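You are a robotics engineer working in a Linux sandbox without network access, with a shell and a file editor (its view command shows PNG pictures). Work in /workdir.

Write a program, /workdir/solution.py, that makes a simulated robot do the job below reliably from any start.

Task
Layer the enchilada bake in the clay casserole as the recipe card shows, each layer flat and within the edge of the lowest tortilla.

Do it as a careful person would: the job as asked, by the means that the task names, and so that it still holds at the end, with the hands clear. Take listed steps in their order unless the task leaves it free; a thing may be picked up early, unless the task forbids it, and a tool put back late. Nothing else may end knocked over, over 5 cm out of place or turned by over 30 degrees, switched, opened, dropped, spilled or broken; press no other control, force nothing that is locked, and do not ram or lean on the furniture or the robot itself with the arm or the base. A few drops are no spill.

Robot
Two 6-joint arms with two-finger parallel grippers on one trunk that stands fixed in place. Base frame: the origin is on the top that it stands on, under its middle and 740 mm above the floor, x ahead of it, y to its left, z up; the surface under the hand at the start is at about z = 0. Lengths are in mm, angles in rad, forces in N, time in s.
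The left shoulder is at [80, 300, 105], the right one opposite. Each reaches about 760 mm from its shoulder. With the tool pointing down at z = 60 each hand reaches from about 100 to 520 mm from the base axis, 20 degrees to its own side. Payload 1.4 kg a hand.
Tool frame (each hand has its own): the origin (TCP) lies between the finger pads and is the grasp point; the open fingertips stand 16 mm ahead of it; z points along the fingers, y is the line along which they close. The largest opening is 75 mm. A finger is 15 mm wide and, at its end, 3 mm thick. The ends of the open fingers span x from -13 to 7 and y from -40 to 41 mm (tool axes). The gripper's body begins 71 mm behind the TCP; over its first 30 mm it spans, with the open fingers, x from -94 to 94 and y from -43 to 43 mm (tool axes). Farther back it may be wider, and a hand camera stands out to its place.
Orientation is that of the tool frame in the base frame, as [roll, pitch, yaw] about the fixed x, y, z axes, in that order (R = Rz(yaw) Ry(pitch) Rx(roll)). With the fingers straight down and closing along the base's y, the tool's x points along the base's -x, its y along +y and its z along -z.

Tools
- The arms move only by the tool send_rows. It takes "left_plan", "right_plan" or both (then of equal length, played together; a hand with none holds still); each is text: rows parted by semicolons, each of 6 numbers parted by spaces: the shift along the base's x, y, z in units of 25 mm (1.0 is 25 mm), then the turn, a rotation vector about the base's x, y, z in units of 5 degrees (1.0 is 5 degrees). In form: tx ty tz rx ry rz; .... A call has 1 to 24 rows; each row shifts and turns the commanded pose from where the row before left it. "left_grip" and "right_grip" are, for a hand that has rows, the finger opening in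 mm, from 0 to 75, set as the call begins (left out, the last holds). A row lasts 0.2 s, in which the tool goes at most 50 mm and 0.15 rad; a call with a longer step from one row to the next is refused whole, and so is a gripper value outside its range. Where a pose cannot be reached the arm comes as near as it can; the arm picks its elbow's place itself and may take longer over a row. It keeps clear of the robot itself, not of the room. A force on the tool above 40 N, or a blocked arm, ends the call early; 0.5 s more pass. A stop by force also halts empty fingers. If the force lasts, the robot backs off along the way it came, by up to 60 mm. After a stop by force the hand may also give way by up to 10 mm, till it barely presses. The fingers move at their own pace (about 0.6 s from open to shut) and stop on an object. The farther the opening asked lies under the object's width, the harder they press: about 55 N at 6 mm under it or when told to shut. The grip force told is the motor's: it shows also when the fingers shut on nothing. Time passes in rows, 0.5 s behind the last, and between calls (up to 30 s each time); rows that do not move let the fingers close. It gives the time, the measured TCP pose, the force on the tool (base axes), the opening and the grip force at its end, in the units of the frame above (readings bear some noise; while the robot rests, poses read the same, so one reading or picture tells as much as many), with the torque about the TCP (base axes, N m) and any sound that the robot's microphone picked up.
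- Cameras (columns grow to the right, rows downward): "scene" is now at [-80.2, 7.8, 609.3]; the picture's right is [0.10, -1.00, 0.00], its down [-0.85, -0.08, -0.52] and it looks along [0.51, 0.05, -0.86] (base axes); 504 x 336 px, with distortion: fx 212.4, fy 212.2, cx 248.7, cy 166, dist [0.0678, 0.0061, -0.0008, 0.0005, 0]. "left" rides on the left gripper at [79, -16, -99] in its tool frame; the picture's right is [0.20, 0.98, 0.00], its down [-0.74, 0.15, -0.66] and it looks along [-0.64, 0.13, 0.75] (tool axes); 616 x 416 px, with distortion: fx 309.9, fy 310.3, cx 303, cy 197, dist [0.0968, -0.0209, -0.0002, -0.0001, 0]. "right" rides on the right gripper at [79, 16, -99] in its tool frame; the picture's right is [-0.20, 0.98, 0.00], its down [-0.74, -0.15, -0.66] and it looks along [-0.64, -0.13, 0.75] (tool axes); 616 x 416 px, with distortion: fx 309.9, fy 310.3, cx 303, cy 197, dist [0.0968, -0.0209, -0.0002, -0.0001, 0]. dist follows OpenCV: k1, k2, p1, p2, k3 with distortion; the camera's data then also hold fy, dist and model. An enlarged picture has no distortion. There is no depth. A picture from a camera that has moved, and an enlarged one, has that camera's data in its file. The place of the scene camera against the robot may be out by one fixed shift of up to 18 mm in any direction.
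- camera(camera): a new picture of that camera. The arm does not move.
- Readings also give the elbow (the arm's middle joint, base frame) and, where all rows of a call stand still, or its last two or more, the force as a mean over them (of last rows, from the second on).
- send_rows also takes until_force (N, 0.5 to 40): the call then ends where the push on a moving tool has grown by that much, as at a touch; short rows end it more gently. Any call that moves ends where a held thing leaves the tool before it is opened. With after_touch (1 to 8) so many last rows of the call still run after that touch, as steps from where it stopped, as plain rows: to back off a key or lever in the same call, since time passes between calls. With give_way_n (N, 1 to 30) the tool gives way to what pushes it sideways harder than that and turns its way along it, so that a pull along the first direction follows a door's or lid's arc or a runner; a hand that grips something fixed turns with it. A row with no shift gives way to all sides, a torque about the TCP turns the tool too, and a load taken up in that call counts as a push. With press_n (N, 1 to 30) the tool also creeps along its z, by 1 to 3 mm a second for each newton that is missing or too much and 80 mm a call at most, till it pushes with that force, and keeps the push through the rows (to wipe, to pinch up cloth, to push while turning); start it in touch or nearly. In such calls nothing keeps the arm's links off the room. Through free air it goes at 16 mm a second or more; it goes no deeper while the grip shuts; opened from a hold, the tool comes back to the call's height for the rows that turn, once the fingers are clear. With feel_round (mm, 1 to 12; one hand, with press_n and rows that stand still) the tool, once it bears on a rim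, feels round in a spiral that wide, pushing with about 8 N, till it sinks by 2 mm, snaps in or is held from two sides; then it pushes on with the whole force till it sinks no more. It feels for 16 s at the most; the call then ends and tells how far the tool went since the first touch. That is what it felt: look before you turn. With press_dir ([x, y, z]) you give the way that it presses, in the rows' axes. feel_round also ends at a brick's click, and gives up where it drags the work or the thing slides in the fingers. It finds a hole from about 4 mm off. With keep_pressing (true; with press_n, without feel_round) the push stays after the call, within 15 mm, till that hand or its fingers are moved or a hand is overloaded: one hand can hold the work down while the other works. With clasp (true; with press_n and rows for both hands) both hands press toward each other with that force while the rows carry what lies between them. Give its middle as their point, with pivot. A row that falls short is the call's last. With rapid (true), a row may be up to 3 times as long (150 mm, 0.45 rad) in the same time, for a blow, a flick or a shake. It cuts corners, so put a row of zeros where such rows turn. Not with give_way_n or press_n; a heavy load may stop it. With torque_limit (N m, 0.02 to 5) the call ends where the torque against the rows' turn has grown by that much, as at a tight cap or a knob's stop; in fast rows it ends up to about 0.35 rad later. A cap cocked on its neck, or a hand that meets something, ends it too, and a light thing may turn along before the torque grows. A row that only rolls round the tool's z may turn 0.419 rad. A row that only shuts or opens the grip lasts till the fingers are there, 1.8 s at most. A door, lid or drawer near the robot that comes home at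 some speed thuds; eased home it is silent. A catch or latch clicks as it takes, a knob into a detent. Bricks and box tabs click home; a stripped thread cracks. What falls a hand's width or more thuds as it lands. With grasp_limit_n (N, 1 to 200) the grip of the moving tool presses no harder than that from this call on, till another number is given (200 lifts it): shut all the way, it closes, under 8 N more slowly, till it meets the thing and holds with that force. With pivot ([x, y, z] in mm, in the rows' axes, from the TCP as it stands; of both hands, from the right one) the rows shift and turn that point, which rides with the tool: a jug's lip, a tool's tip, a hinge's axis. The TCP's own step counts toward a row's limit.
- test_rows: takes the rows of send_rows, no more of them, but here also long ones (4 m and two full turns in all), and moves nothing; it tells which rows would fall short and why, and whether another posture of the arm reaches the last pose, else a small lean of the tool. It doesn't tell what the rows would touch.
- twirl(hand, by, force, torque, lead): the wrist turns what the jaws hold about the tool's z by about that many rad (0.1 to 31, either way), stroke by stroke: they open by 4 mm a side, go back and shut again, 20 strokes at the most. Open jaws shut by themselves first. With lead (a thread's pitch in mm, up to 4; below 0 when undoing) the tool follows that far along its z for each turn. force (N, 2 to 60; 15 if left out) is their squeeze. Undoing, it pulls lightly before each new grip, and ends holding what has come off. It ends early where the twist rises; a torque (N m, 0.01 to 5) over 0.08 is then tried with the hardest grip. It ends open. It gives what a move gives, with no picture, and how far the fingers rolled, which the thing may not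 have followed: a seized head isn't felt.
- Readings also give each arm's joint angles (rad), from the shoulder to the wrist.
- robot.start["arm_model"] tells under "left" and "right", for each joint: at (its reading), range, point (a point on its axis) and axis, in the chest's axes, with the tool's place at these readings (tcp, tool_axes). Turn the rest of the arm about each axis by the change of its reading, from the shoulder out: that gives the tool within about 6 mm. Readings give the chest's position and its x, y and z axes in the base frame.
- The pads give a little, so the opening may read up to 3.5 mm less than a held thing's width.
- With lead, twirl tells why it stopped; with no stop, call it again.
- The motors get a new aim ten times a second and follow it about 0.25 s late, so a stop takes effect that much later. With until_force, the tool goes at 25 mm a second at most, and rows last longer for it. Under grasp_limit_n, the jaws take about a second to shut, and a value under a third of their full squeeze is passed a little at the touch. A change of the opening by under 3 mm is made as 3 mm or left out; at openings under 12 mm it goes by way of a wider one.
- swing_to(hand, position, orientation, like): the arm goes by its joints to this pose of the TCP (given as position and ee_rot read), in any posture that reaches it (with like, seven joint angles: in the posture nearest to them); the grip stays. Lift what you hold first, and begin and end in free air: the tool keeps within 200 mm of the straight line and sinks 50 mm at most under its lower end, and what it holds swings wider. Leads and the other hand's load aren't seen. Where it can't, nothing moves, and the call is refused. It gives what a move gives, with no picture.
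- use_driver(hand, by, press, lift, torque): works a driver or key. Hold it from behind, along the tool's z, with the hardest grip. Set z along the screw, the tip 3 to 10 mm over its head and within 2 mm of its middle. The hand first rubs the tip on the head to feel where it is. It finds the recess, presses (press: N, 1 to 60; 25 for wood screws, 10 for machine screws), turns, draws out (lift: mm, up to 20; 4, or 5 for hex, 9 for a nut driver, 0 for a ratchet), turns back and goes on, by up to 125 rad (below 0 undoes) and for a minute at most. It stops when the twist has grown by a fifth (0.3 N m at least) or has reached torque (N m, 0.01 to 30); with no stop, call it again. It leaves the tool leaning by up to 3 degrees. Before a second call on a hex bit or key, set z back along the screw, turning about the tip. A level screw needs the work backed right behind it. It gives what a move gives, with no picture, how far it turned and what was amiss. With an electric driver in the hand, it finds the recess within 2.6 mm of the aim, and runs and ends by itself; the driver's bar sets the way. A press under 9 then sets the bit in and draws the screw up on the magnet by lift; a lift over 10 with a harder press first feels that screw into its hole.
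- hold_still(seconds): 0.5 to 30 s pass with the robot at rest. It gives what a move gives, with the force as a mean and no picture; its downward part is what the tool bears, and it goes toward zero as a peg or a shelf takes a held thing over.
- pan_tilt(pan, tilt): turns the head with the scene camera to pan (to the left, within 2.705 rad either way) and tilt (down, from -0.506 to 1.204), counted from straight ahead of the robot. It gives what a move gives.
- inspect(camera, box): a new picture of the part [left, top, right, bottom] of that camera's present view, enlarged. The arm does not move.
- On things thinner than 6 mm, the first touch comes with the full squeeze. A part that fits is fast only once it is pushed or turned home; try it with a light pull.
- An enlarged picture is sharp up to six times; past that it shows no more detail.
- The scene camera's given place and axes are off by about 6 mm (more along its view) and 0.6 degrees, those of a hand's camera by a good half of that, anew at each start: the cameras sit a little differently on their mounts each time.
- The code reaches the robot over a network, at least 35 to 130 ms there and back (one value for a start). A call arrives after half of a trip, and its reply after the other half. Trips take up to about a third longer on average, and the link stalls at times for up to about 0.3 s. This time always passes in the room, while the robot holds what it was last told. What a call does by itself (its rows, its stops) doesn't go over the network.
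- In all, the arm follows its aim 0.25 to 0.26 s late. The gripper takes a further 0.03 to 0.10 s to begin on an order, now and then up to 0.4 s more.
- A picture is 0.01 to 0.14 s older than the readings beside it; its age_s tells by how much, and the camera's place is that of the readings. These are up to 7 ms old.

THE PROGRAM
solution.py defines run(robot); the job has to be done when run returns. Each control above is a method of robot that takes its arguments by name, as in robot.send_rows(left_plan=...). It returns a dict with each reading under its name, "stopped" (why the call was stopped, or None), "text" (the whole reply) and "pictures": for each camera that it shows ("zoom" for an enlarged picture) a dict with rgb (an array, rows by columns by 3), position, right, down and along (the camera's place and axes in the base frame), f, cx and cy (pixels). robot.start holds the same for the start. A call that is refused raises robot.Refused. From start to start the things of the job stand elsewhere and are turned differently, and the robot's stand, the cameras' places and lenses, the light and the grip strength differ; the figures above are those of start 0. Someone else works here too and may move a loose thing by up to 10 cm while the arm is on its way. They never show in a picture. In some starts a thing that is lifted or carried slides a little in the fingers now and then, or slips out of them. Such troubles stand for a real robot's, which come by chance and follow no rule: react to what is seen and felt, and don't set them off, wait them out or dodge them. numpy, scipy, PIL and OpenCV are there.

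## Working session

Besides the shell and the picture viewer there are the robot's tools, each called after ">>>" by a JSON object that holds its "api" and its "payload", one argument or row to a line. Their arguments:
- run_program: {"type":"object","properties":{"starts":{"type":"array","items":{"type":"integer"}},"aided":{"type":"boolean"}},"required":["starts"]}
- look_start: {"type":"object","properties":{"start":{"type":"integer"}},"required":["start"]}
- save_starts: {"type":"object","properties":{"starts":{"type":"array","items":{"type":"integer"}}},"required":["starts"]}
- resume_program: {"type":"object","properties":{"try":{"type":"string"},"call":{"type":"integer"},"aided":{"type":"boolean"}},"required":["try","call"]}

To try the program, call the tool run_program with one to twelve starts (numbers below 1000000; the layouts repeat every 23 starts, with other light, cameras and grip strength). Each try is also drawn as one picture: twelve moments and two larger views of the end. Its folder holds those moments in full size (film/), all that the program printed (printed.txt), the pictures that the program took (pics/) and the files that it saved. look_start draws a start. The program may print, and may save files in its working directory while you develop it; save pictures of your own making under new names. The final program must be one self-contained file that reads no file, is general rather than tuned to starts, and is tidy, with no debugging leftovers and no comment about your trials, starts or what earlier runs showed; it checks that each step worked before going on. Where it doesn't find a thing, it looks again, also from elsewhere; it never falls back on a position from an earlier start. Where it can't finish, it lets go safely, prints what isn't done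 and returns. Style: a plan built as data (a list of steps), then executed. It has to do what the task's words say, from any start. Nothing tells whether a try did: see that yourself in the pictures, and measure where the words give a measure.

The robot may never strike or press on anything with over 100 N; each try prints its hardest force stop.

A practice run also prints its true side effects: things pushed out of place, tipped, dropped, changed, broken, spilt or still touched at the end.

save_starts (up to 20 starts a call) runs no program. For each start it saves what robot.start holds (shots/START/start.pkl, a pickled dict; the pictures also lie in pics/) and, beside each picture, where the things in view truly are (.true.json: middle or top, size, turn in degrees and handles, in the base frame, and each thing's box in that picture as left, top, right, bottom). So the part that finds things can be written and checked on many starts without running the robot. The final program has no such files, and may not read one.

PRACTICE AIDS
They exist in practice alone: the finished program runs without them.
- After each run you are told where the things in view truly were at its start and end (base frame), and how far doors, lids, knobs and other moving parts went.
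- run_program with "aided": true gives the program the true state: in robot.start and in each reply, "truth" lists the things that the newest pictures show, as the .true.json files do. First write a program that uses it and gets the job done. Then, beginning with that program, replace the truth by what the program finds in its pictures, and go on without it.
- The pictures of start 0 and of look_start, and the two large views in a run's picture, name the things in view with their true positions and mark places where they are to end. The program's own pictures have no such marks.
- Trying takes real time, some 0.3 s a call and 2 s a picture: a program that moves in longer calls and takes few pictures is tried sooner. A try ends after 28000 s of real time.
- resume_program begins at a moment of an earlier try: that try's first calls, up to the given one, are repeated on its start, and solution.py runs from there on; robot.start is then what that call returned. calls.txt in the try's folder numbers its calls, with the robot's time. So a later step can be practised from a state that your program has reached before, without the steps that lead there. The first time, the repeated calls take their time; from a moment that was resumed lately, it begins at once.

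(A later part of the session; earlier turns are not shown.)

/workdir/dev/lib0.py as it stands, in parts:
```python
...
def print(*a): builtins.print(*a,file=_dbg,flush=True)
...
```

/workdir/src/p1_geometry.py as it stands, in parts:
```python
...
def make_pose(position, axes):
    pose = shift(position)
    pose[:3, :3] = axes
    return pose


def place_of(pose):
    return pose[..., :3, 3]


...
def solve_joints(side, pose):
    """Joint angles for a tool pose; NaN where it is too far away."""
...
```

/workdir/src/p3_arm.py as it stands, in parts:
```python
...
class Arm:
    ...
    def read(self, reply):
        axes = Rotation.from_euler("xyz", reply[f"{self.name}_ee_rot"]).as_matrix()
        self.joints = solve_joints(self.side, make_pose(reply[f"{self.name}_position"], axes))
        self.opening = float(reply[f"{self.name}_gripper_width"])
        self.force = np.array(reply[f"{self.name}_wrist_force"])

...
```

```bash
cd /workdir; for s in 0 7 12; do echo "#### $s"; cat runs/011_start$s/dbg.txt | cut -c1-220; done
```

```text
#### 0
   fit left [('tor', 1.0), ('tor', 0.9), ('tor', 0.95), ('cas', 0.93)] jump [ 0.3  0.4 -9.9]
   fit left [('tor', 0.99), ('tor', 0.91), ('tor', 0.96)] jump [ 0.7 -0.5 -0.2]
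   fit left [('tor', 1.0), ('tor', 0.94), ('tor', 1.0), ('cas', 1.0)] jump [ 0.3 -0.3  0.4]
   fit left [('tor', 0.97), ('cas', 0.94)] jump [-0.5  0.7  0.3]
   fit left [('tor', 1.0), ('cas', 0.94)] jump [ 0.5 -0.1  0.3]
   fit left [('tor', 1.0), ('tor', 0.97), ('tor', 1.0), ('cas', 0.93)] jump [-0.4  0.3 -0.5]
   fit left [('tor', 0.99), ('tor', 0.88), ('tor', 0.96)] jump [ 0.2 -0.3 -0.3]
   fit left [('tor', 1.0), ('tor', 0.94), ('tor', 1.0), ('cas', 1.0)] jump [ 0.3 -0.3  0.2]
   fit left [('tor', 0.97), ('cas', 0.96)] jump [-0.5  0.4  0.3]
   fit left [('tor', 1.0), ('cas', 0.94)] jump [ 0.5 -0.2  0.3]
left [ 0.1 -1.4  1.5  4.6 -3.4  0.6  1.9  2.5 14.8  9.3 -0.8  0.6 -0.4  2.9  2.3  4.2  0.  -0.2 -0.1]
   fit right [] jump [0. 0. 0.]
   fit right [('che', 1.0), ('che', 0.99)] jump [ 1.7 -0.9 -1. ]
   fit right [('che', 1.0), ('che', 1.0), ('che', 1.0)] jump [-0.6  1.4  0.4]
   fit right [('che', 0.97), ('che', 0.98)] jump [ 0.2  1.6 -0.8]
   fit right [('che', 0.98), ('che', 0.96), ('che', 1.0)] jump [-0.6  1.3 -0.2]
   fit right [] jump [0. 0. 0.]
   fit right [('che', 1.0), ('che', 1.0)] jump [ 0.3 -0.9  0.1]
   fit right [('che', 1.0), ('che', 1.0), ('che', 1.0)] jump [0.1 0.2 0.4]
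   fit right [('che', 0.98), ('che', 0.98)] jump [ 0.1  0.4 -0.4]
   fit right [('che', 1.0), ('che', 0.96), ('che', 1.0)] jump [-0.4  0.8 -0.1]
right [ 0.  -2.5 -0.1 -0.4 -1.2 -1.8  1.9  2.4 14.9 12.4  0.7  0.8 -1.3 -0.5 -1.2 -2.8 -0.4 -0.  -0.3]
== tort t 64.6
   fit left [('tor', 0.99), ('tor', 1.0), ('tor', 0.98)] jump [-0.8 -2.5 -1.2]
   slats -1.0 (np.float64(-10.850000000000001), np.float64(0.367590809601576)) centre [258.8 362.3  19. ] [258.0, 362.0, 19.0]
   edge 1.425617983348283 [  8.7  57.  -90. ]
   !! 40 None ["left hand out of reach, approached as far as the arm can: row 10 (row 10: the arm would meet the robot's body; short by 7.0 mm and 0.035 rad)"]
   !! 41 None ["left hand out of reach, approached as far as the arm can: row 1 (row 1: the arm would meet the robot's body; short by 5.0 mm and 0.0 rad)"]
   fit left [('tor', 0.96), ('tor', 0.98), ('tor', 0.79)] jump [-2.6 -1.4  0.9]
   pre [ -2.6 -11.8  53.2]
   in [ -5.3 -13.   58.4] [0.3 1.1 1.3]
   shut 0.0 [ -4.9 -13.1  58.2] [-1.6 -0.4 -0.3]
   sheet moved [-0.8 -0.3  0. ]
   up 0.0 [239.4 346.2 217.4]
MISSED
   !! 56 None ['left hand out of reach, approached as far as the arm can: row 2 (row 2: joint 4 at its end (1 is at the shoulder); short by 20.0 mm and 0.087 rad)']
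== chee t 91.2
   fit right [('che', 1.0), ('che', 1.0)] jump [ 1.6 -1.9 -0.5]
   slats 71.0 (np.float64(20.0), np.float64(0.20547084836013632)) centre [ 281.8 -118.9   19. ] [282.0, -118.0, 19.0]
   edge 3.0058316687221716 [48. 57. 90.]
   fit right [('che', 0.77), ('che', 0.7)] jump [ 0.  -1.6  0.7]
   pre [0.3 1.3 2. ]
   in [ 7.5  6.2 11.3] [-0.2 -3.1  7.7]
   shut 0.0 [4.4 3.5 3.9] [ 0.4 -1.2  6.9]
   sheet moved [17.2 14.9  0. ]
   up 0.0 [ 280.7 -118.4  131.1]
MISSED
== mush t 116.2
   !! 77 stopped in row 15 (right hand): the arm was blocked; the commanded pose is now the measured one []
Traceback (most recent call last):
  File "solution.py", line 979, in run
    try: body(robot)
         ~~~~^^^^^^^
  File "solution.py", line 950, in body
    go(arm, room, viewpoint(arm, room, ring(c, 35, 12), 190, w), 75, grip=w); refit(arm, arm.look())
    ~~^^^^^^^^^^^^^^^^^^^^^^^^^^^^^^^^^^^^^^^^^^^^^^^^^^^^^^^^^^^^^^^^^^^^^^
  File "solution.py", line 872, in go
    arm.swing(route(arm, room, arm.model.joints(pose) if pose.ndim == 2 else pose, opening, floor), pace, **kw)
    ~~~~~~~~~^^^^^^^^^^^^^^^^^^^^^^^^^^^^^^^^^^^^^^^^^^^^^^^^^^^^^^^^^^^^^^^^^^^^^^^^^^^^^^^^^^^^^^^^^^^^^^^^^^
  File "solution.py", line 544, in swing
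    self.follow(np.concatenate([self.joint_path(a, b, pace) for a, b in zip(stations, stations[1:])]), **options)
    ~~~~~~~~~~~^^^^^^^^^^^^^^^^^^^^^^^^^^^^^^^^^^^^^^^^^^^^^^^^^^^^^^^^^^^^^^^^^^^^^^^^^^^^^^^^^^^^^^^^^^^^^^^^^^
  File "solution.py", line 520, in follow
    self.send(np.array(aims), **options)
    ~~~~~~~~~^^^^^^^^^^^^^^^^^^^^^^^^^^^
  File "solution.py", line 508, in send
    raise (Slipped if "left the tool" in reply["stopped"] else Stopped)(reply["stopped"])
<run_path>.Stopped: stopped in row 15 (right hand): the arm was blocked; the commanded pose is now the measured one

#### 7
   fit left [('tor', 0.97), ('tor', 0.91), ('tor', 0.94), ('cas', 1.0)] jump [-0.5  3.9  1.4]
   fit left [('tor', 0.98), ('tor', 1.0), ('tor', 0.96)] jump [ 0.7  0.4 -0.7]
   fit left [('tor', 1.0), ('tor', 0.94), ('tor', 0.98), ('cas', 1.0)] jump [ 0.5 -0.8  0.2]
   fit left [('tor', 0.95), ('tor', 0.92), ('cas', 0.95)] jump [-0.1  0.5  0.1]
   fit left [('tor', 1.0), ('cas', 0.86)] jump [0.4 0.4 0.4]
   fit left [('tor', 1.0), ('tor', 0.94), ('tor', 0.97), ('cas', 1.0)] jump [-0.4  0.4 -0.1]
   fit left [('tor', 1.0), ('tor', 1.0), ('tor', 0.96)] jump [ 0.3 -0.  -0.3]
   fit left [('tor', 1.0), ('tor', 0.92), ('tor', 1.0), ('cas', 1.0)] jump [ 0.2 -0.5  0.1]
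   fit left [('tor', 0.95), ('tor', 0.92), ('cas', 0.95)] jump [-0.2  0.1 -0. ]
   fit left [('tor', 1.0), ('cas', 0.88)] jump [0.2 0.2 0.4]
left [ 0.1 -2.  -0.  -1.  -1.3  4.4  1.9  2.4 14.   9.1  1.5  2.3  0.1 -0.1  4.9  3.9  0.3  0.2  0.3]
   fit right [] jump [0. 0. 0.]
   fit right [('che', 0.65), ('che', 0.99)] jump [ 1.5 -0.3  0.1]
   fit right [('che', 1.0), ('che', 1.0)] jump [-0.7  0.7 -0.2]
   fit right [('che', 0.93), ('che', 0.98)] jump [-0.2  1.2  0.3]
   fit right [('che', 1.0), ('che', 0.94), ('che', 1.0)] jump [-0.   1.1  0.1]
   fit right [] jump [0. 0. 0.]
   fit right [('che', 0.99)] jump [ 0.2 -0.6 -0.3]
   fit right [('che', 1.0), ('che', 1.0)] jump [-0.3 -0.2  0.2]
   fit right [('che', 0.98), ('che', 0.98)] jump [0.1 0.8 0.2]
   fit right [('che', 1.0), ('che', 0.94), ('che', 1.0)] jump [ 0.1  0.6 -0. ]
right [ 0.1 -2.4 -0.2 -0.1  1.7 -4.1  1.9  2.4 15.2 11.7 -0.5  0.4 -0.9 -3.7 -3.6  2.1 -0.1 -0.3 -0.1]
== tort t 62.7
   fit left [('tor', 0.99), ('tor', 1.0), ('tor', 0.97)] jump [-1.9  0.  -1.5]
   slats -16.0 (np.float64(18.15), np.float64(0.3250344260685008)) centre [287.5 370.6  19. ] [287.0, 370.0, 19.0]
   edge 1.8413960150280362 [-32.4  57.  -90. ]
   fit left [('tor', 0.83), ('tor', 0.75), ('tor', 0.47)] jump [-0.7 -4.  -1.2]
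   pre [-0.  -0.4 -0.4]
   in [1.6 2.5 1.5] [-1.3  0.9  3.3]
   shut 1.7 [7.5 1.6 6.7] [-0.5  0.8  5.7]
   sheet moved [-3.5  2.4  1. ]
   up 1.7 [275.2 378.5 155.3]
   lay [-36.3  66.  -90. ]
    over tip [ 45.   -0.4 169.8] centre [ 49.4  -4.7 123. ] corners [[65.0, -31.0, 63.0], [63.0, 48.0, 100.0], [42.0, 12.0, 187.0], [4.0, -44.0, 136.0]] 0.34
    mid tip [10.6 -0.3 73.3] centre [29.5 -8.1 35. ] corners [[66.0, -44.0, 2.0], [60.0, 49.0, 20.0], [9.0, 14.0, 90.0], [-17.0, -55.0, 40.0]] 0.64
    low tip [-46.7  -0.1  10. ] centre [ -0.1 -10.    5. ] corners [[61.0, -37.0, 3.0], [26.0, 53.0, 3.0], [-49.0, 15.0, 27.0], [-30.0, -71.0, 1.0]] 0.99
   fit left [('cas', 0.91)] jump [0.3 0.2 2. ]
   RESULT tort [-0.7 -9.2  2. ] z 9.0 16.0 [10.0, 9.0, 12.0, 8.0] 1.0
== chee t 107.2
   fit right [('che', 1.0), ('che', 1.0), ('cas', 0.95)] jump [ 1.3 -3.   0.7]
   slats -10.0 (np.float64(-13.5), np.float64(0.21260721451843007)) centre [ 276.8 -101.7   19. ] [277.0, -101.0, 19.0]
   edge 1.6480083874902456 [  5.3  57.  -90. ]
   fit right [('che', 0.77), ('cas', 0.43)] jump [-2.8  1.   1. ]
   pre [ 0.2  0.2 -0.7]
   in [0.9 1.4 0.7] [0. 0. 3.]
   shut 1.7 [1.6 1.5 0.6] [-1.7  0.5  3.4]
   sheet moved [-0.8  0.7  2. ]
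   up 1.7 [ 275.2 -102.6  128.2]
   lay [ 63.8  58.  -90. ]
    over tip [ 29.2  -0.7 142. ] centre [ 37.1  -2.9 100. ] corners [[41.0, -52.0, 75.0], [43.0, 22.0, 51.0], [33.0, 48.0, 125.0], [25.0, -29.0, 148.0]] 0.26
    mid tip [ 5.3 -0.9 53.2] centre [20.1 -2.3 20. ] corners [[30.0, -52.0, 1.0], [59.0, 21.0, 1.0], [3.0, 48.0, 34.0], [1.0, -27.0, 59.0]] 0.67
    low tip [-34.5  -0.8   9.6] centre [ 4.9 -3.2  3. ] corners [[28.0, -54.0, 2.0], [55.0, 20.0, 1.0], [-19.0, 48.0, 4.0], [-41.0, -28.0, 14.0]] 1.0
   fit right [('cas', 0.81)] jump [-1.6 -0.5  0.1]
   RESULT chee [ 4.  -3.6  1. ] z 10.0 13.0 [11.0, 10.0, 11.0, 11.0] 1.0
== mush t 155.6
   !! 102 stopped in row 14 (right hand): the arm was blocked; the commanded pose is now the measured one []
Traceback (most recent call last):
  File "solution.py", line 979, in run
    try: body(robot)
         ~~~~^^^^^^^
  File "solution.py", line 950, in body
    go(arm, room, viewpoint(arm, room, ring(c, 35, 12), 190, w), 75, grip=w); refit(arm, arm.look())
    ~~^^^^^^^^^^^^^^^^^^^^^^^^^^^^^^^^^^^^^^^^^^^^^^^^^^^^^^^^^^^^^^^^^^^^^^
  File "solution.py", line 872, in go
    arm.swing(route(arm, room, arm.model.joints(pose) if pose.ndim == 2 else pose, opening, floor), pace, **kw)
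    ~~~~~~~~~^^^^^^^^^^^^^^^^^^^^^^^^^^^^^^^^^^^^^^^^^^^^^^^^^^^^^^^^^^^^^^^^^^^^^^^^^^^^^^^^^^^^^^^^^^^^^^^^^^
  File "solution.py", line 544, in swing
    self.follow(np.concatenate([self.joint_path(a, b, pace) for a, b in zip(stations, stations[1:])]), **options)
    ~~~~~~~~~~~^^^^^^^^^^^^^^^^^^^^^^^^^^^^^^^^^^^^^^^^^^^^^^^^^^^^^^^^^^^^^^^^^^^^^^^^^^^^^^^^^^^^^^^^^^^^^^^^^^
  File "solution.py", line 520, in follow
    self.send(np.array(aims), **options)
    ~~~~~~~~~^^^^^^^^^^^^^^^^^^^^^^^^^^^
  File "solution.py", line 508, in send
    raise (Slipped if "left the tool" in reply["stopped"] else Stopped)(reply["stopped"])
<run_path>.Stopped: stopped in row 14 (right hand): the arm was blocked; the commanded pose is now the measured one

#### 12
   fit left [('tor', 0.97), ('tor', 0.98), ('tor', 0.93)] jump [-0.5  3.5 -2.9]
   fit left [('tor', 1.0), ('tor', 0.98), ('tor', 1.0)] jump [ 0.4 -0.1  0.2]
   fit left [('tor', 0.95), ('tor', 0.97), ('tor', 1.0)] jump [ 0.3 -0.5  0.3]
   fit left [('tor', 1.0), ('tor', 0.96), ('cas', 0.76)] jump [-0.1  1.  -0. ]
   fit left [('tor', 1.0), ('tor', 1.0)] jump [ 0.3 -0.6 -0.1]
   fit left [('tor', 0.97), ('tor', 0.98), ('tor', 0.93)] jump [-0.3  0.5 -0.3]
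   fit left [('tor', 1.0), ('tor', 0.98), ('tor', 1.0)] jump [ 0.2 -0.3  0.1]
   fit left [('tor', 0.94), ('tor', 0.97), ('tor', 1.0)] jump [ 0.1 -0.4  0.3]
   fit left [('tor', 1.0), ('tor', 0.96), ('cas', 0.79)] jump [-0.2  0.7 -0.1]
   fit left [('tor', 1.0), ('tor', 1.0)] jump [ 0.3 -0.6 -0.1]
left [ 0.1 -2.   0.5  1.4  1.5  1.8  1.9  2.4 14.5  9.5  0.3  2.  -0.7 -4.4 -4.3  4.9  0.1 -0.2 -0. ]
   fit right [('che', 1.0)] jump [-3.3 -2.4  5.6]
   fit right [('che', 1.0)] jump [-0.7 -0.3  1.5]
   fit right [('che', 1.0), ('che', 0.98)] jump [ 3.1 -3.1 -0.2]
   fit right [('che', 1.0), ('che', 0.99)] jump [-0.6 -2.2 -0.3]
   fit right [('che', 1.0), ('che', 0.97)] jump [ 0.7 -0.1 -0. ]
   fit right [('che', 1.0)] jump [-0.2 -0.1 -0.1]
   fit right [('che', 1.0)] jump [-0.2  0.  -0. ]
   fit right [('che', 1.0), ('che', 1.0)] jump [ 0.2 -0.7  0.1]
   fit right [('che', 1.0), ('che', 0.99)] jump [-0.1 -0.1  0.1]
   fit right [('che', 1.0), ('che', 0.97)] jump [ 0.5  0.2 -0. ]
right [ 0.2 -1.9 -0.3 -3.7  1.1 -3.   1.9  2.3 13.7 11.6 -1.4 -7.5  0.5 -2.5  0.6  0.5 -0.3 -0.1 -0.4]
== tort t 62.0
   fit left [('tor', 0.98), ('tor', 1.0), ('tor', 0.96)] jump [-0.3  0.9 -0.4]
   slats 2.0 (np.float64(-10.350000000000001), np.float64(0.3867224701824451)) centre [296.3 286.3  19. ] [296.0, 286.0, 19.0]
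   edge 1.0132775350783902 [11.3 57.  90. ]
   !! 39 None ["left hand out of reach, approached as far as the arm can: row 20 (row 20: the arm would meet the robot's body; short by 4.0 mm and 0.087 rad)"]
   !! 40 None ["left hand out of reach, approached as far as the arm can: row 1 (row 1: the arm would meet the robot's body; short by 3.0 mm and 0.07 rad)"]
   !! 41 None ["left hand out of reach, approached as far as the arm can: row 4 (row 4: the arm would meet the robot's body; short by 3.0 mm and 0.052 rad)"]
   fit left [('tor', 0.93), ('tor', 0.95), ('tor', 0.77), ('cas', 0.79)] jump [1.  0.4 1.4]
   !! 47 None ["left hand out of reach, approached as far as the arm can: row 1 (row 1: the arm would meet the robot's body; short by 4.0 mm and 0.035 rad)"]
   pre [-9.8 -6.4 76.7]
   in [-11.6  -9.7  80.4] [1.2 1.6 2.5]
   shut 0.0 [-12.5  -9.2  79.2] [0.5 0.1 2.5]
   sheet moved [-0.3 -0.3  0. ]
   up 0.0 [271.7 272.6 238.1]
MISSED
   !! 61 None ['left hand out of reach, approached as far as the arm can: row 3 (row 3: joint 4 at its end (1 is at the shoulder); short by 8.0 mm and 0.14 rad)']
== chee t 120.2
   fit right [('che', 1.0), ('che', 1.0), ('cas', 0.98)] jump [0.3 0.7 0.1]
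   slats 8.0 (np.float64(-11.5), np.float64(0.17242794774689205)) centre [ 266.2 -189.2   19. ] [266.0, -189.0, 19.0]
   edge 1.5799431069673684 [ 21.  57. -90.]
   fit right [('che', 0.74), ('cas', 0.39)] jump [1.4 2.8 4.4]
   pre [3.1 1.4 2.2]
   in [ 5.5  1.  -0.9] [-1.2  0.8  2. ]
   shut 0.0 [ 1.5 -0.1 -0.8] [0.6 1.  0.9]
   sheet moved [9.8 5.2 0. ]
   up 0.0 [ 270.4 -189.3  130.3]
MISSED
== mush t 152.9
   fit right [] jump [0. 0. 0.]
  mush [ 602. -250.    5.] -134.0 0 right hd [60. 54. 14.] spare 0.32 clear 9 -0.48972199962608365
   in [1.6 2.  0.2] [-0.2 -0.4 -1. ]
   shut 0.0 22.7 175.4
   up 0.0 (array([  9.3,  22.1, -38.1]), 0, -109.0)
   put [100.  54.] spare 0.67 clear 17 -1.9378401113269932
   down [ 0.9 -0.3 -0.7] [5.  3.4 1.3] 0.0
   fit right [('cas', 0.75)] jump [-0.1  2.1  0. ]
   RESULT (array([ 279., -253.,   -2.]), 0)
   fit right [] jump [0. 0. 0.]
  mush [ 505. -528.    5.] 131.0 0 right hd [315.  74.   4.] spare 0.23 clear 47 -2.046231105911526
   !! 117 stopped in row 1 (right hand): the arm was blocked (hand on something outside); the commanded pose is now the measured one []
Traceback (most recent call last):
  File "solution.py", line 979, in run
    try: body(robot)
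         ~~~~^^^^^^^
  File "solution.py", line 961, in body
    go(arm, room, raised(P, 40), w); arm.glide(raised(P, 16), pace=10); arm.settle(raised(P, 16), 2, 1); arm.glide(P, pace=6); arm.settle(P, 1.5, 2); dbg('   in', arm.tip - tip, arm.force); arm.look()
                                                                                                                               ~~~~~~~~~~^^^^^^^^^^^
  File "solution.py", line 556, in settle
    self.send([np.where(abs(short) * self.LEVER > 0.4 * within, goal + way * push, self.aim)])
    ~~~~~~~~~^^^^^^^^^^^^^^^^^^^^^^^^^^^^^^^^^^^^^^^^^^^^^^^^^^^^^^^^^^^^^^^^^^^^^^^^^^^^^^^^^
  File "solution.py", line 508, in send
    raise (Slipped if "left the tool" in reply["stopped"] else Stopped)(reply["stopped"])
<run_path>.Stopped: stopped in row 1 (right hand): the arm was blocked (hand on something outside); the commanded pose is now the measured one
```

```bash
cd /workdir; for s in 4; do echo "#### $s"; tail -n +23 runs/011_start$s/dbg.txt | cut -c1-220; done
```

```text
#### 4
== tort t 65.8
   fit left [('tor', 1.0), ('tor', 0.98), ('tor', 0.75)] jump [-1.2  0.8 -0.9]
   slats 11.0 (np.float64(-9.850000000000001), np.float64(0.46937589311742334)) centre [292.6 360.7  19. ] [292.0, 360.0, 19.0]
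   edge 0.943039065878432 [19.8 57.  90. ]
   fit left [('tor', 0.85), ('tor', 0.6)] jump [ 0.7 -1.   2.5]
   pre [-0.6 -0.5 -0.3]
   in [ 9.1  2.3 12.1] [-3.   0.8 10.7]
   shut 0.0 [3.4 0.8 2.7] [2.4 0.  5.2]
   sheet moved [12.4 11.3  0. ]
   up 0.0 [278.4 356.  155.3]
MISSED
== chee t 94.8
   fit right [('che', 0.99), ('cas', 0.77), ('che', 1.0)] jump [ 3.9 -5.1  1.5]
   slats 0.0 (np.float64(-13.5), np.float64(0.18209595430357067)) centre [237.4 -86.7  19. ] [237.0, -86.0, 19.0]
   edge 1.6480083874902456 [ 15.3  57.  -90. ]
   fit right [('che', 0.71), ('cas', 0.4)] jump [-3.4  2.3  1.7]
   pre [0.4 0.7 1.9]
   in [ 1.1  0.8 -0.5] [-1.3 -2.5  1.1]
   shut 1.7 [ 1.4  1.3 -0.6] [-1.3 -0.4  2.3]
   sheet moved [-0.4 -1.3  2. ]
   up 1.7 [235.  -87.5 129.1]
   lay [ 63.9  58.  -90. ]
    over tip [ 29.8  -0.2 144.8] centre [ 38.9  -2.1 104. ] corners [[44.0, -53.0, 82.0], [47.0, 21.0, 54.0], [33.0, 49.0, 126.0], [26.0, -25.0, 153.0]] 0.29
    mid tip [ 4.9 -0.7 53.8] centre [16.5 -1.9 21. ] corners [[21.0, -52.0, 1.0], [52.0, 20.0, 1.0], [5.0, 49.0, 37.0], [1.0, -25.0, 62.0]] 0.59
    low tip [-34.1  -0.4   9.5] centre [ 5.4 -1.8  3. ] corners [[27.0, -53.0, 1.0], [56.0, 20.0, 1.0], [-18.0, 49.0, 2.0], [-40.0, -25.0, 17.0]] 1.0
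   fit right [('cas', 0.86)] jump [ 0.5 -0.4  1.5]
   RESULT chee [ 4.5 -2.3  1. ] z 8.0 11.0 [8.0, 8.0, 8.0, 9.0] 1.0
== mush t 147.0
   fit right [] jump [0. 0. 0.]
  mush [ 402. -103.   13.] -39.0 0 right hd [322.5  74.    1.5] spare 0.47 clear 46 -2.1807274153917775
   in [-0.  -1.  -0.8] [-0.4  0.7  3.3]
   shut 30.6 6.5 159.6
   up 30.3 (array([1.8, 0.5, 2.2]), 1, -41.0)
   put [60. 74.] spare 0.24 clear 16 -1.9232113731340965
   down [-0.9  0.8  1.9] [-1.4 -2.6 -0.7] 30.3
   fit right [('cas', 0.7)] jump [-1.1 -1.1 -2.5]
   RESULT (array([0., 1., 5.]), 0)
   fit right [] jump [0. 0. 0.]
  mush [420.  67.   5.] -170.0 0 right hd [ 7.5 74.   2.5] spare 0.27 clear 19 -2.1458208303518913
   in [-1.1 -0.7  1.3] [-0.5 -2.6  2.3]
   shut 30.6 3.3 196.7
   up 30.6 (array([-0.8, -0.6,  0.2]), 0, -170.0)
   put [60. 74.] spare 0.16 clear 19 -1.8455613468818646
   down [-0.   2.   1.1] [ -4.8 -10.4  -2.5] 30.9
   fit right [('cas', 0.68)] jump [-1.2 -1.5 -0.9]
   RESULT (array([-1.5,  2.4,  5. ]), 0)
   fit right [] jump [0. 0. 0.]
  mush [ 431. -189.   13.] 124.0 0 right hd [307.5  74.    3.5] spare 0.48 clear 55 -2.110914245312005
   in [-0.1  0.3  0.8] [0.7 0.6 1.6]
   shut 28.6 6.4 227.5
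   up 28.6 (array([1. , 0.3, 2. ]), 0, 125.0)
   put [10. 74.] spare 0.30 clear 20 -2.050401039463842
   down [0.9 0.2 0.2] [1.2 6.2 4.8] 28.6
   fit right [('cas', 0.81)] jump [ 0.8 -0.7  0.1]
   RESULT (array([0.5, 2.6, 6. ]), 1)
   fit right [('cas', 0.93)] jump [-0.4  0.7  1.2]
== tort t 248.8
   fit left [('tor', 0.95), ('tor', 0.92)] jump [-3.7 -4.3 -1. ]
   slats 6.000000000000001 (np.float64(-4.850000000000001), np.float64(0.2685797074370826)) centre [426.6 462.6  19. ] [430.0, 467.0, 19.0]
   edge -0.17678013711535423 [ 10.3  57.  -90. ]
   fit left [('tor', 0.83), ('tor', 0.85)] jump [-1.7 -2.4 -0.4]
   pre [-0.9 -0.8  0.5]
   in [-0.2  2.9  1.4] [-1.4  1.7  1.5]
   shut 1.7 [0.1 3.  1. ] [-0.8  0.4  1.5]
   sheet moved [0.4 3.4 0. ]
   up 1.7 [410.8 460.1 154.6]
   lay [-35.5  58.  -90. ]
    over tip [ 41.8   1.4 159.2] centre [ 48.6  -1.  106. ] corners [[48.0, 19.0, 39.0], [54.0, 63.0, 125.0], [38.0, -19.0, 169.0], [49.0, -68.0, 86.0]] 0.17
    mid tip [ 8.5  0.7 75.3] centre [28.6 -0.5 28. ] corners [[77.0, 12.0, -11.0], [27.0, 64.0, 45.0], [6.0, -19.0, 86.0], [18.0, -65.0, 2.0]] 0.56
    low tip [-47.2   0.8   9.5] centre [ 7.6 -2.   1. ] corners [[74.0, 17.0, -5.0], [-10.0, 64.0, -2.0], [-50.0, -18.0, 20.0], [24.0, -69.0, -7.0]] 1.0
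   fit left [('cas', 0.79)] jump [-0.6  0.7  0.6]
   RESULT tort [ 7.6 -2.  -2. ] z 17.0 23.0 [14.0, 12.0, 17.0, 13.0] 1.0
== chee t 295.1
   fit right [('che', 1.0), ('che', 1.0)] jump [ 0.  -1.1 -0.8]
   slats -1.0 (np.float64(17.5), np.float64(0.16723214228766237)) centre [ 231.2 -217.9   19. ] [232.0, -218.0, 19.0]
   edge 2.431064545378039 [-21.  57. -90.]
   !! 192 None ["right hand out of reach, approached as far as the arm can: row 20 (row 20: the arm would meet the robot's body; short by 3.0 mm and 0.105 rad)"]
   !! 194 None ["right hand out of reach, approached as far as the arm can: row 2 (row 2: the arm would meet the robot's body; short by 5.0 mm and 0.07 rad)"]
   fit right [('che', 0.86), ('che', 0.82)] jump [0.5 0.3 0.8]
   pre [-14.    3.1  39.7]
   in [-16.9   2.7  45.1] [2.3 2.7 4. ]
   shut 0.0 [-17.8   3.4  44.9] [2.2 2.8 4.3]
   sheet moved [ 0.8 -0.1  0. ]
   up 0.0 [ 213.6 -214.   177.9]
MISSED
   !! 210 None ['right hand out of reach, approached as far as the arm can: row 2 (row 2: joint 4 at its end (1 is at the shoulder); short by 6.0 mm and 0.07 rad)']
== onio t 331.6
   fit right [] jump [0. 0. 0.]
  onio [ 544. -322.   13.] -138.0 0 right hd [45. 74.  3.] spare 0.36 clear 55 -2.1283675378319473
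   in [-0.9 -0.6 -0.2] [ 9.4 -1.   5.7]
   shut 21.8 3.6 353.8
   up 21.8 (array([1.3, 0.7, 1.8]), 1, -135.0)
   put [90. 70.] spare 0.29 clear 21 -1.5903327215952103
   down [-0.5  2.   0.7] [2.4 4.7 2.2] 21.8
   fit right [('cas', 0.78)] jump [ 1.4 -0.8 -0.2]
   RESULT (array([1., 6., 5.]), 1)
   fit right [] jump [0. 0. 0.]
  onio [ 612. -166.    5.] -122.0 0 right hd [52.5 62.   5.5] spare 0.39 clear 22 -1.6222220547535917
   in [-2.1 -1.   2.3] [6.9 1.5 4.5]
   shut 21.1 6.3 396.1
   up 21.1 (array([-5. , -0.5, -0.8]), 1, -123.0)
   put [120.  62.] spare 0.32 clear 32 -2.013746224287137
   down [0.2 0.8 1.1] [4.1 6.3 5.1] 21.1
   fit right [('cas', 0.83)] jump [ 1.  -0.5 -0.5]
   RESULT (array([-1.5,  5.4,  5. ]), 1)
   fit right [] jump [0. 0. 0.]
  onio [399.  -2.   5.] -20.0 0 right hd [337.5  74.    2.5] spare 0.40 clear 37 -2.1458208303518913
   in [-1.6 -3.1  0.5] [-3.7 -5.   2.1]
   shut 21.4 3.4 435.8
   up 21.4 (array([-2.2,  1.8,  0.2]), 1, -21.0)
   put [10. 74.] spare 0.24 clear 25 -2.1434843048416425
   down [-1.8 -0.7  1.9] [-1.5 -7.4 -0.2] 21.4
   fit right [('cas', 0.86)] jump [-0.9  0.3  0.2]
   RESULT (array([-3.5, -0.4,  5. ]), 0)
   fit right [('cas', 0.95)] jump [-0.5  0.3  1.1]
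== tort t 457.1
   fit left [('tor', 1.0)] jump [-2.  -2.2 -2.1]
   slats 9.0 (np.float64(1.1499999999999986), np.float64(0.41444746004201516)) centre [269.2 523.7  19. ] [272.0, 526.0, 19.0]
   edge -0.728669574566132 [  8.  57. -90.]
   fit left [('tor', 0.9)] jump [-1.4  0.3 -1. ]
   pre [-0.3  0.3 -1.5]
   in [0.2 4.3 3. ] [-1.2  0.6  6.1]
   shut 1.7 [0.6 4.  3.1] [-2.2  3.6  2. ]
   sheet moved [0.8 0.3 0. ]
   up 1.7 [253.2 522.4 154.7]
   lay [-35.5  58.  -90. ]
    over tip [ 43.1   1.4 144.4] centre [50.7 -5.6 90. ] corners [[49.0, -23.0, 24.0], [52.0, 59.0, 74.0], [40.0, 10.0, 155.0], [58.0, -73.0, 107.0]] 0.17
    mid tip [ 7.9  1.1 73.7] centre [28.5 -5.5 24. ] corners [[67.0, -26.0, -21.0], [42.0, 60.0, 11.0], [5.0, 10.0, 85.0], [8.0, -71.0, 33.0]] 0.54
    low tip [-50.1   1.4   4.5] centre [ 5.2 -7.3 -2. ] corners [[66.0, -24.0, -21.0], [25.0, 58.0, -1.0], [-53.0, 10.0, 15.0], [-14.0, -74.0, 0.0]] 1.0
   fit left [('cas', 0.81)] jump [-0.7  0.3  0.7]
   RESULT tort [ 5.2 -7.3 -4. ] z 27.0 34.0 [10.0, 29.0, 33.0, 30.0] 1.0
== chee t 506.8
   fit right [('che', 1.0)] jump [ 1.  -0.3 -0.3]
   slats -65.0 (np.float64(2.5), np.float64(0.1663111130910323)) centre [ 225.9 -348.6   19. ] [226.0, -350.0, 19.0]
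   edge -0.43354027285402585 [-67.8  57.  -90. ]
   !! 325 None ["right hand out of reach, approached as far as the arm can: row 8 (row 8: the arm would meet the robot's body; short by 7.0 mm and 0.07 rad)"]
   !! 326 None ["right hand out of reach, approached as far as the arm can: row 1 (row 1: the arm would meet the robot's body; short by 6.0 mm and 0.035 rad)"]
   fit right [('che', 0.86)] jump [0.2 0.  0.4]
   !! 329 None ["right hand out of reach, approached as far as the arm can: row 10 (row 10: the arm would meet the robot's body; short by 4.0 mm and 0.017 rad)"]
   pre [-8.  21.5 52.8]
   in [-10.5  26.6  62.9] [1.4 0.9 1.5]
   shut 0.0 [-10.1  26.2  62.9] [ 1.3 -0.2  1.5]
   sheet moved [ 0.1 -1.4  0. ]
   !! 340 None ['right hand out of reach, approached as far as the arm can: row 15 (row 15: joint 4 at its end (1 is at the shoulder); short by 9.0 mm and 0.017 rad)']
   up 0.0 [ 213.  -313.4  178.8]
MISSED
   !! 341 None ['right hand out of reach, approached as far as the arm can: row 1 (row 1: joint 4 at its end (1 is at the shoulder); short by 16.0 mm and 0.122 rad)']
== jala t 532.2
   fit right [] jump [0. 0. 0.]
  jala [ 416. -402.    5.] -12.0 0 right hd [ 0. 74.  0.] spare 0.73 clear 47 -2.2330872929516077
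   in [-0.8  1.  -0.1] [-3.7  1.7  0.6]
   shut 26.2 7.4 546.2
   up 26.2 (array([ 1.3, -1.2,  1.7]), 0, -13.0)
   put [70. 70.] spare 0.30 clear 24 -1.4961090346114814
   down [-0.1  1.6  2.9] [2.1 3.  2.9] 26.2
   fit right [('cas', 0.64)] jump [-0.1 -0.2 -0.1]
   RESULT (array([1., 3., 5.]), 2)
   !! 366 stopped in row 6 (right hand): the arm was blocked; the commanded pose is now the measured one []
Traceback (most recent call last):
  File "solution.py", line 979, in run
    try: body(robot)
         ~~~~^^^^^^^
  File "solution.py", line 950, in body
    go(arm, room, viewpoint(arm, room, ring(c, 35, 12), 190, w), 75, grip=w); refit(arm, arm.look())
    ~~^^^^^^^^^^^^^^^^^^^^^^^^^^^^^^^^^^^^^^^^^^^^^^^^^^^^^^^^^^^^^^^^^^^^^^
  File "solution.py", line 872, in go
    arm.swing(route(arm, room, arm.model.joints(pose) if pose.ndim == 2 else pose, opening, floor), pace, **kw)
    ~~~~~~~~~^^^^^^^^^^^^^^^^^^^^^^^^^^^^^^^^^^^^^^^^^^^^^^^^^^^^^^^^^^^^^^^^^^^^^^^^^^^^^^^^^^^^^^^^^^^^^^^^^^
  File "solution.py", line 544, in swing
    self.follow(np.concatenate([self.joint_path(a, b, pace) for a, b in zip(stations, stations[1:])]), **options)
    ~~~~~~~~~~~^^^^^^^^^^^^^^^^^^^^^^^^^^^^^^^^^^^^^^^^^^^^^^^^^^^^^^^^^^^^^^^^^^^^^^^^^^^^^^^^^^^^^^^^^^^^^^^^^^
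  File "solution.py", line 520, in follow
    self.send(np.array(aims), **options)
    ~~~~~~~~~^^^^^^^^^^^^^^^^^^^^^^^^^^^
  File "solution.py", line 508, in send
    raise (Slipped if "left the tool" in reply["stopped"] else Stopped)(reply["stopped"])
<run_path>.Stopped: stopped in row 6 (right hand): the arm was blocked; the commanded pose is now the measured one
```

```bash
cd /workdir; cat > dev/lg.py <<'E'
import pickle,glob,sys,numpy as np
from PIL import Image
exec(''.join(open(f).read() for f in sorted(glob.glob('/workdir/src/p*.py'))))
np.set_printoptions(precision=2, suppress=True, linewidth=170)
def load(run): return pickle.load(open(f'/workdir/runs/{run}/log.pkl','rb'))
def rpose(r,h): return make_pose(r[h+'_position'],Rotation.from_euler('xyz',r[h+'_ee_rot']).as_matrix())
E
cat > an9.py <<'E'
exec(open('dev/lg.py').read())
for run,n in (('011_start0',77),('011_start7',102),('011_start4',366),('011_start12',117)):
    st,calls=load(run); name,kw,tag,r=calls[n-1]
    prev=[c[3] for c in calls[:n-1] if 'right_position' in c[3]][-1]
    P=rpose(prev,'right'); print(run,r['text'][:900]); print(' t',prev['time'],r['time'], {k:v for k,v in kw.items() if 'plan' not in k})
    print('  start',place_of(P),solve_joints(-1,P))
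    for i,row in enumerate(kw['right_plan'].split(';')):
        v=np.array(row.split(),float); P=make_pose(place_of(P)+25*v[:3],Rotation.from_rotvec(v[3:]*5,degrees=True).as_matrix()@P[:3,:3]); print('  ',i+1,place_of(P),solve_joints(-1,P))
    print('  end',r['right_position'],solve_joints(-1,rpose(r,'right')))
E
python3 an9.py
```

```text
011_start0 time: 119.7
left_position: [230.7, 343.0, 272.7]
left_ee_rot: [-2.669, 0.255, -1.436]
left_wrist_force: [0.4, 0.5, 1.2]
left_ft_torque: [-0.04, 0.01, -0.03]
left_gripper_width: 0.0
left_gripper_force: 42.7
left_joint angles: [-0.382, -0.581, 0.0, 1.676, 1.524, 1.677, 1.234]
left_elbow: [-56.0, 253.1, 325.8]
right_position: [532.3, -349.8, 124.8]
right_ee_rot: [2.6, -0.019, 1.85]
right_wrist_force: [5.2, -1.5, 1.0]
right_ft_torque: [0.07, 0.05, 0.07]
right_gripper_width: 55.8
right_gripper_force: 0.1
right_joint angles: [-0.286, 0.45, 0.0, 1.401, 0.829, 1.276, 1.08]
right_elbow: [189.0, -338.0, 342.9]
right joints allow a turn about the tool's z of: [0.873, -3.316]
the right forearm leant on something, up to 18 N
chest position: [0.1, -0.1, 105.2]
chest axes: [[1.0, 0.0, 0.0], [0.0, 1.0, 0.0], [0.0, 0.0, 1.0]]
head pan, tilt: [0.098, 1.028]
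stops so far: 1
stopped in row 15 (right hand): 
 t 116.2 119.7 {'right_grip': 56.0}
  start [ 249.3 -354.   166.2] [-0.27 -0.28  1.88  1.35  1.58  0.03]
   1 [ 263.98 -352.68  164.83] [-0.27 -0.24  1.86  1.32  1.57  0.08]
   2 [ 277.6  -352.12  164.14] [-0.27 -0.21  1.84  1.29  1.56  0.13]
   3 [ 296.66 -351.49  162.92] [-0.27 -0.16  1.81  1.26  1.54  0.2 ]
   4 [ 322.58 -350.89  160.78] [-0.28 -0.09  1.76  1.21  1.51  0.3 ]
   5 [ 355.35 -350.57  157.29] [-0.28 -0.01  1.71  1.15  1.48  0.41]
   6 [ 374.4  -350.7   154.69] [-0.28  0.04  1.67  1.12  1.45  0.48]
   7 [ 393.46 -350.84  152.09] [-0.29  0.09  1.64  1.09  1.44  0.55]
   8 [ 413.74 -351.38  148.59] [-0.29  0.14  1.61  1.05  1.41  0.62]
   9 [ 434.03 -351.91  145.09] [-0.29  0.2   1.57  1.01  1.39  0.69]
   10 [ 453.81 -352.86  140.85] [-0.29  0.25  1.54  0.98  1.37  0.77]
   11 [ 473.6  -353.8   136.62] [-0.29  0.3   1.5   0.94  1.35  0.84]
   12 [ 508.97 -356.24  127.43] [-0.3   0.4   1.44  0.88  1.31  0.98]
   13 [ 538.07 -358.85  118.5 ] [-0.3   0.48  1.38  0.82  1.27  1.09]
   14 [ 560.2  -361.22  110.69] [-0.3   0.55  1.34  0.77  1.25  1.19]
   15 [ 575.99 -363.14  104.49] [-0.31  0.59  1.31  0.74  1.23  1.26]
   16 [ 587.02 -364.6    99.81] [-0.31  0.63  1.28  0.71  1.21  1.31]
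   17 [ 595.46 -365.79   96.  ] [-0.31  0.66  1.27  0.7   1.2   1.35]
  end [532.3, -349.8, 124.8] [-0.29  0.45  1.4   0.83  1.28  1.08]
011_start7 time: 159.0
left_position: [216.9, 411.1, 163.7]
left_ee_rot: [3.121, 0.192, -2.559]
left_wrist_force: [0.6, -0.3, -0.6]
left_ft_torque: [-0.02, 0.02, -0.02]
left_gripper_width: 11.8
left_gripper_force: 0.1
left_joint angles: [-0.597, -0.298, 0.0, 1.908, 1.34, 1.588, -0.014]
left_elbow: [12.0, 268.0, 357.1]
right_position: [448.0, -315.1, 120.4]
right_ee_rot: [2.562, -0.166, 2.166]
right_wrist_force: [1.1, 0.4, 0.9]
right_ft_torque: [0.02, 0.06, -0.03]
right_gripper_width: 56.4
right_gripper_force: 0.0
right_joint angles: [-0.333, 0.314, 0.0, 1.632, 0.939, 1.023, 0.764]
right_elbow: [156.0, -332.9, 356.2]
right joints allow a turn about the tool's z of: [1.222, -2.967]
the right forearm leant on something, up to 22 N
chest position: [0.1, 0.0, 105.0]
chest axes: [[1.0, 0.0, 0.0], [0.0, 1.0, 0.0], [0.0, 0.0, 1.0]]
head pan, tilt: [0.201, 0.927]
stops so far: 1
stopped in row 14 (right han
 t 155.6 159.0 {'right_grip': 56.0}
  start [ 257.1 -330.9  166.1] [-0.17 -0.27  1.88  1.34  1.56  0.02]
   1 [ 273.79 -329.29  164.84] [-0.18 -0.23  1.85  1.31  1.52  0.04]
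   2 [ 284.5  -327.16  162.37] [-0.19 -0.19  1.84  1.28  1.5   0.08]
   3 [ 300.17 -324.5   158.68] [-0.21 -0.15  1.82  1.25  1.45  0.14]
   4 [ 321.57 -321.75  153.49] [-0.23 -0.08  1.79  1.21  1.4   0.22]
   5 [ 347.77 -319.84  146.83] [-0.25 -0.01  1.76  1.15  1.33  0.32]
   6 [ 362.06 -319.76  142.94] [-0.27  0.04  1.75  1.12  1.29  0.37]
   7 [ 376.34 -319.68  139.05] [-0.28  0.08  1.73  1.09  1.26  0.42]
   8 [ 390.2  -320.65  134.93] [-0.29  0.12  1.71  1.06  1.22  0.48]
   9 [ 404.06 -321.62  130.81] [-0.31  0.17  1.69  1.03  1.18  0.53]
   10 [ 428.06 -325.19  122.91] [-0.33  0.24  1.66  0.97  1.12  0.63]
   11 [ 446.67 -329.33  116.12] [-0.35  0.31  1.64  0.92  1.06  0.71]
   12 [ 459.74 -333.06  110.92] [-0.37  0.35  1.62  0.89  1.02  0.77]
   13 [ 468.38 -335.95  107.24] [-0.38  0.39  1.61  0.87  0.99  0.81]
   14 [ 474.57 -338.24  104.46] [-0.39  0.41  1.6   0.85  0.97  0.83]
  end [448.0, -315.1, 120.4] [-0.33  0.31  1.63  0.94  1.02  0.76]
011_start4 time: 570.4
left_position: [218.4, 412.1, 160.7]
left_ee_rot: [3.103, 0.173, -2.506]
left_wrist_force: [0.6, 0.0, -0.6]
left_ft_torque: [-0.01, 0.0, 0.05]
left_gripper_width: 11.6
left_gripper_force: 0.0
left_joint angles: [-0.586, -0.276, 0.0, 1.904, 1.342, 1.616, 0.049]
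left_elbow: [17.0, 270.9, 359.1]
right_position: [589.8, -326.9, 133.9]
right_ee_rot: [2.499, -0.078, 2.138]
right_wrist_force: [-0.3, 0.2, -0.6]
right_ft_torque: [0.03, -0.02, 0.09]
right_gripper_width: 46.2
right_gripper_force: 0.1
right_joint angles: [-0.258, 0.819, 0.0, 0.812, 1.087, 1.066, 0.881]
right_elbow: [266.0, -355.0, 284.8]
right joints allow a turn about the tool's z of: [1.047, -2.967]
the right forearm leant on something, up to 20 N
chest position: [-0.1, -0.0, 105.0]
chest axes: [[1.0, -0.0001, 0.0], [0.0001, 1.0, 0.0], [0.0, 0.0, 1.0]]
stops so far: 1
stopped in row 6 (right hand): the arm was blocked;
 t 568.7 570.4 {'right_grip': 46.0}
  start [ 539.5 -288.8  161.5] [-0.16  0.59  1.03  1.12  1.2   0.76]
   1 [ 559.99 -316.11  144.76] [-0.23  0.68  0.96  1.1   1.15  0.8 ]
   2 [ 574.49 -340.8   129.51] [-0.28  0.76  0.9   1.08  1.11  0.83]
   3 [ 584.09 -361.3   116.73] [-0.32  0.82  0.86  1.06  1.08  0.86]
   4 [ 590.2  -377.28  106.67] [-0.35  0.87  0.83  1.05  1.06  0.88]
   5 [ 594.12 -389.54   98.88] [-0.38  0.9   0.81  1.04  1.04  0.9 ]
   6 [ 596.89 -399.75   92.35] [-0.4   0.93  0.79  1.03  1.03  0.91]
  end [589.8, -326.9, 133.9] [-0.26  0.82  0.81  1.09  1.07  0.88]
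011_start12 time: 211.2
left_position: [266.4, 274.2, 266.8]
left_ee_rot: [-2.833, 0.363, -2.899]
left_wrist_force: [-0.3, 1.6, -0.7]
left_ft_torque: [-0.03, 0.01, -0.04]
left_gripper_width: 0.0
left_gripper_force: 42.0
left_joint angles: [-0.11, -0.297, 0.0, 1.513, 1.525, 1.312, 0.129]
left_elbow: [2.9, 293.9, 358.0]
right_position: [516.8, -475.4, 49.0]
right_ee_rot: [3.053, 0.201, 2.389]
right_wrist_force: [-2.5, 2.6, 0.1]
right_ft_torque: [-0.06, 0.0, 0.07]
right_gripper_width: 55.8
right_gripper_force: 0.0
right_joint angles: [-0.401, 0.897, 0.0, 0.826, 1.203, 1.555, 0.344]
right_elbow: [268.1, -389.0, 269.8]
right joints allow a turn about the tool's z of: [1.745, -2.443]
chest position: [-0.0, -0.2, 104.9]
chest axes: [[1.0, -0.0004, 0.0], [0.0004, 1.0, 0.0], [0.0, 0.0, 1.0]]
stops so far: 1
stopped in row 1 (right hand): the arm was blocked (hand on something outside); the commanded pose is 
 t 209.9 211.2 {}
  start [ 521.8 -483.7   57.3] [-0.4   0.88  0.82  1.17  1.58  0.34]
   1 [ 517.55 -486.65   47.14] [-0.41  0.89  0.85  1.16  1.59  0.34]
  end [516.8, -475.4, 49.0] [-0.4   0.9   0.83  1.2   1.56  0.34]
```

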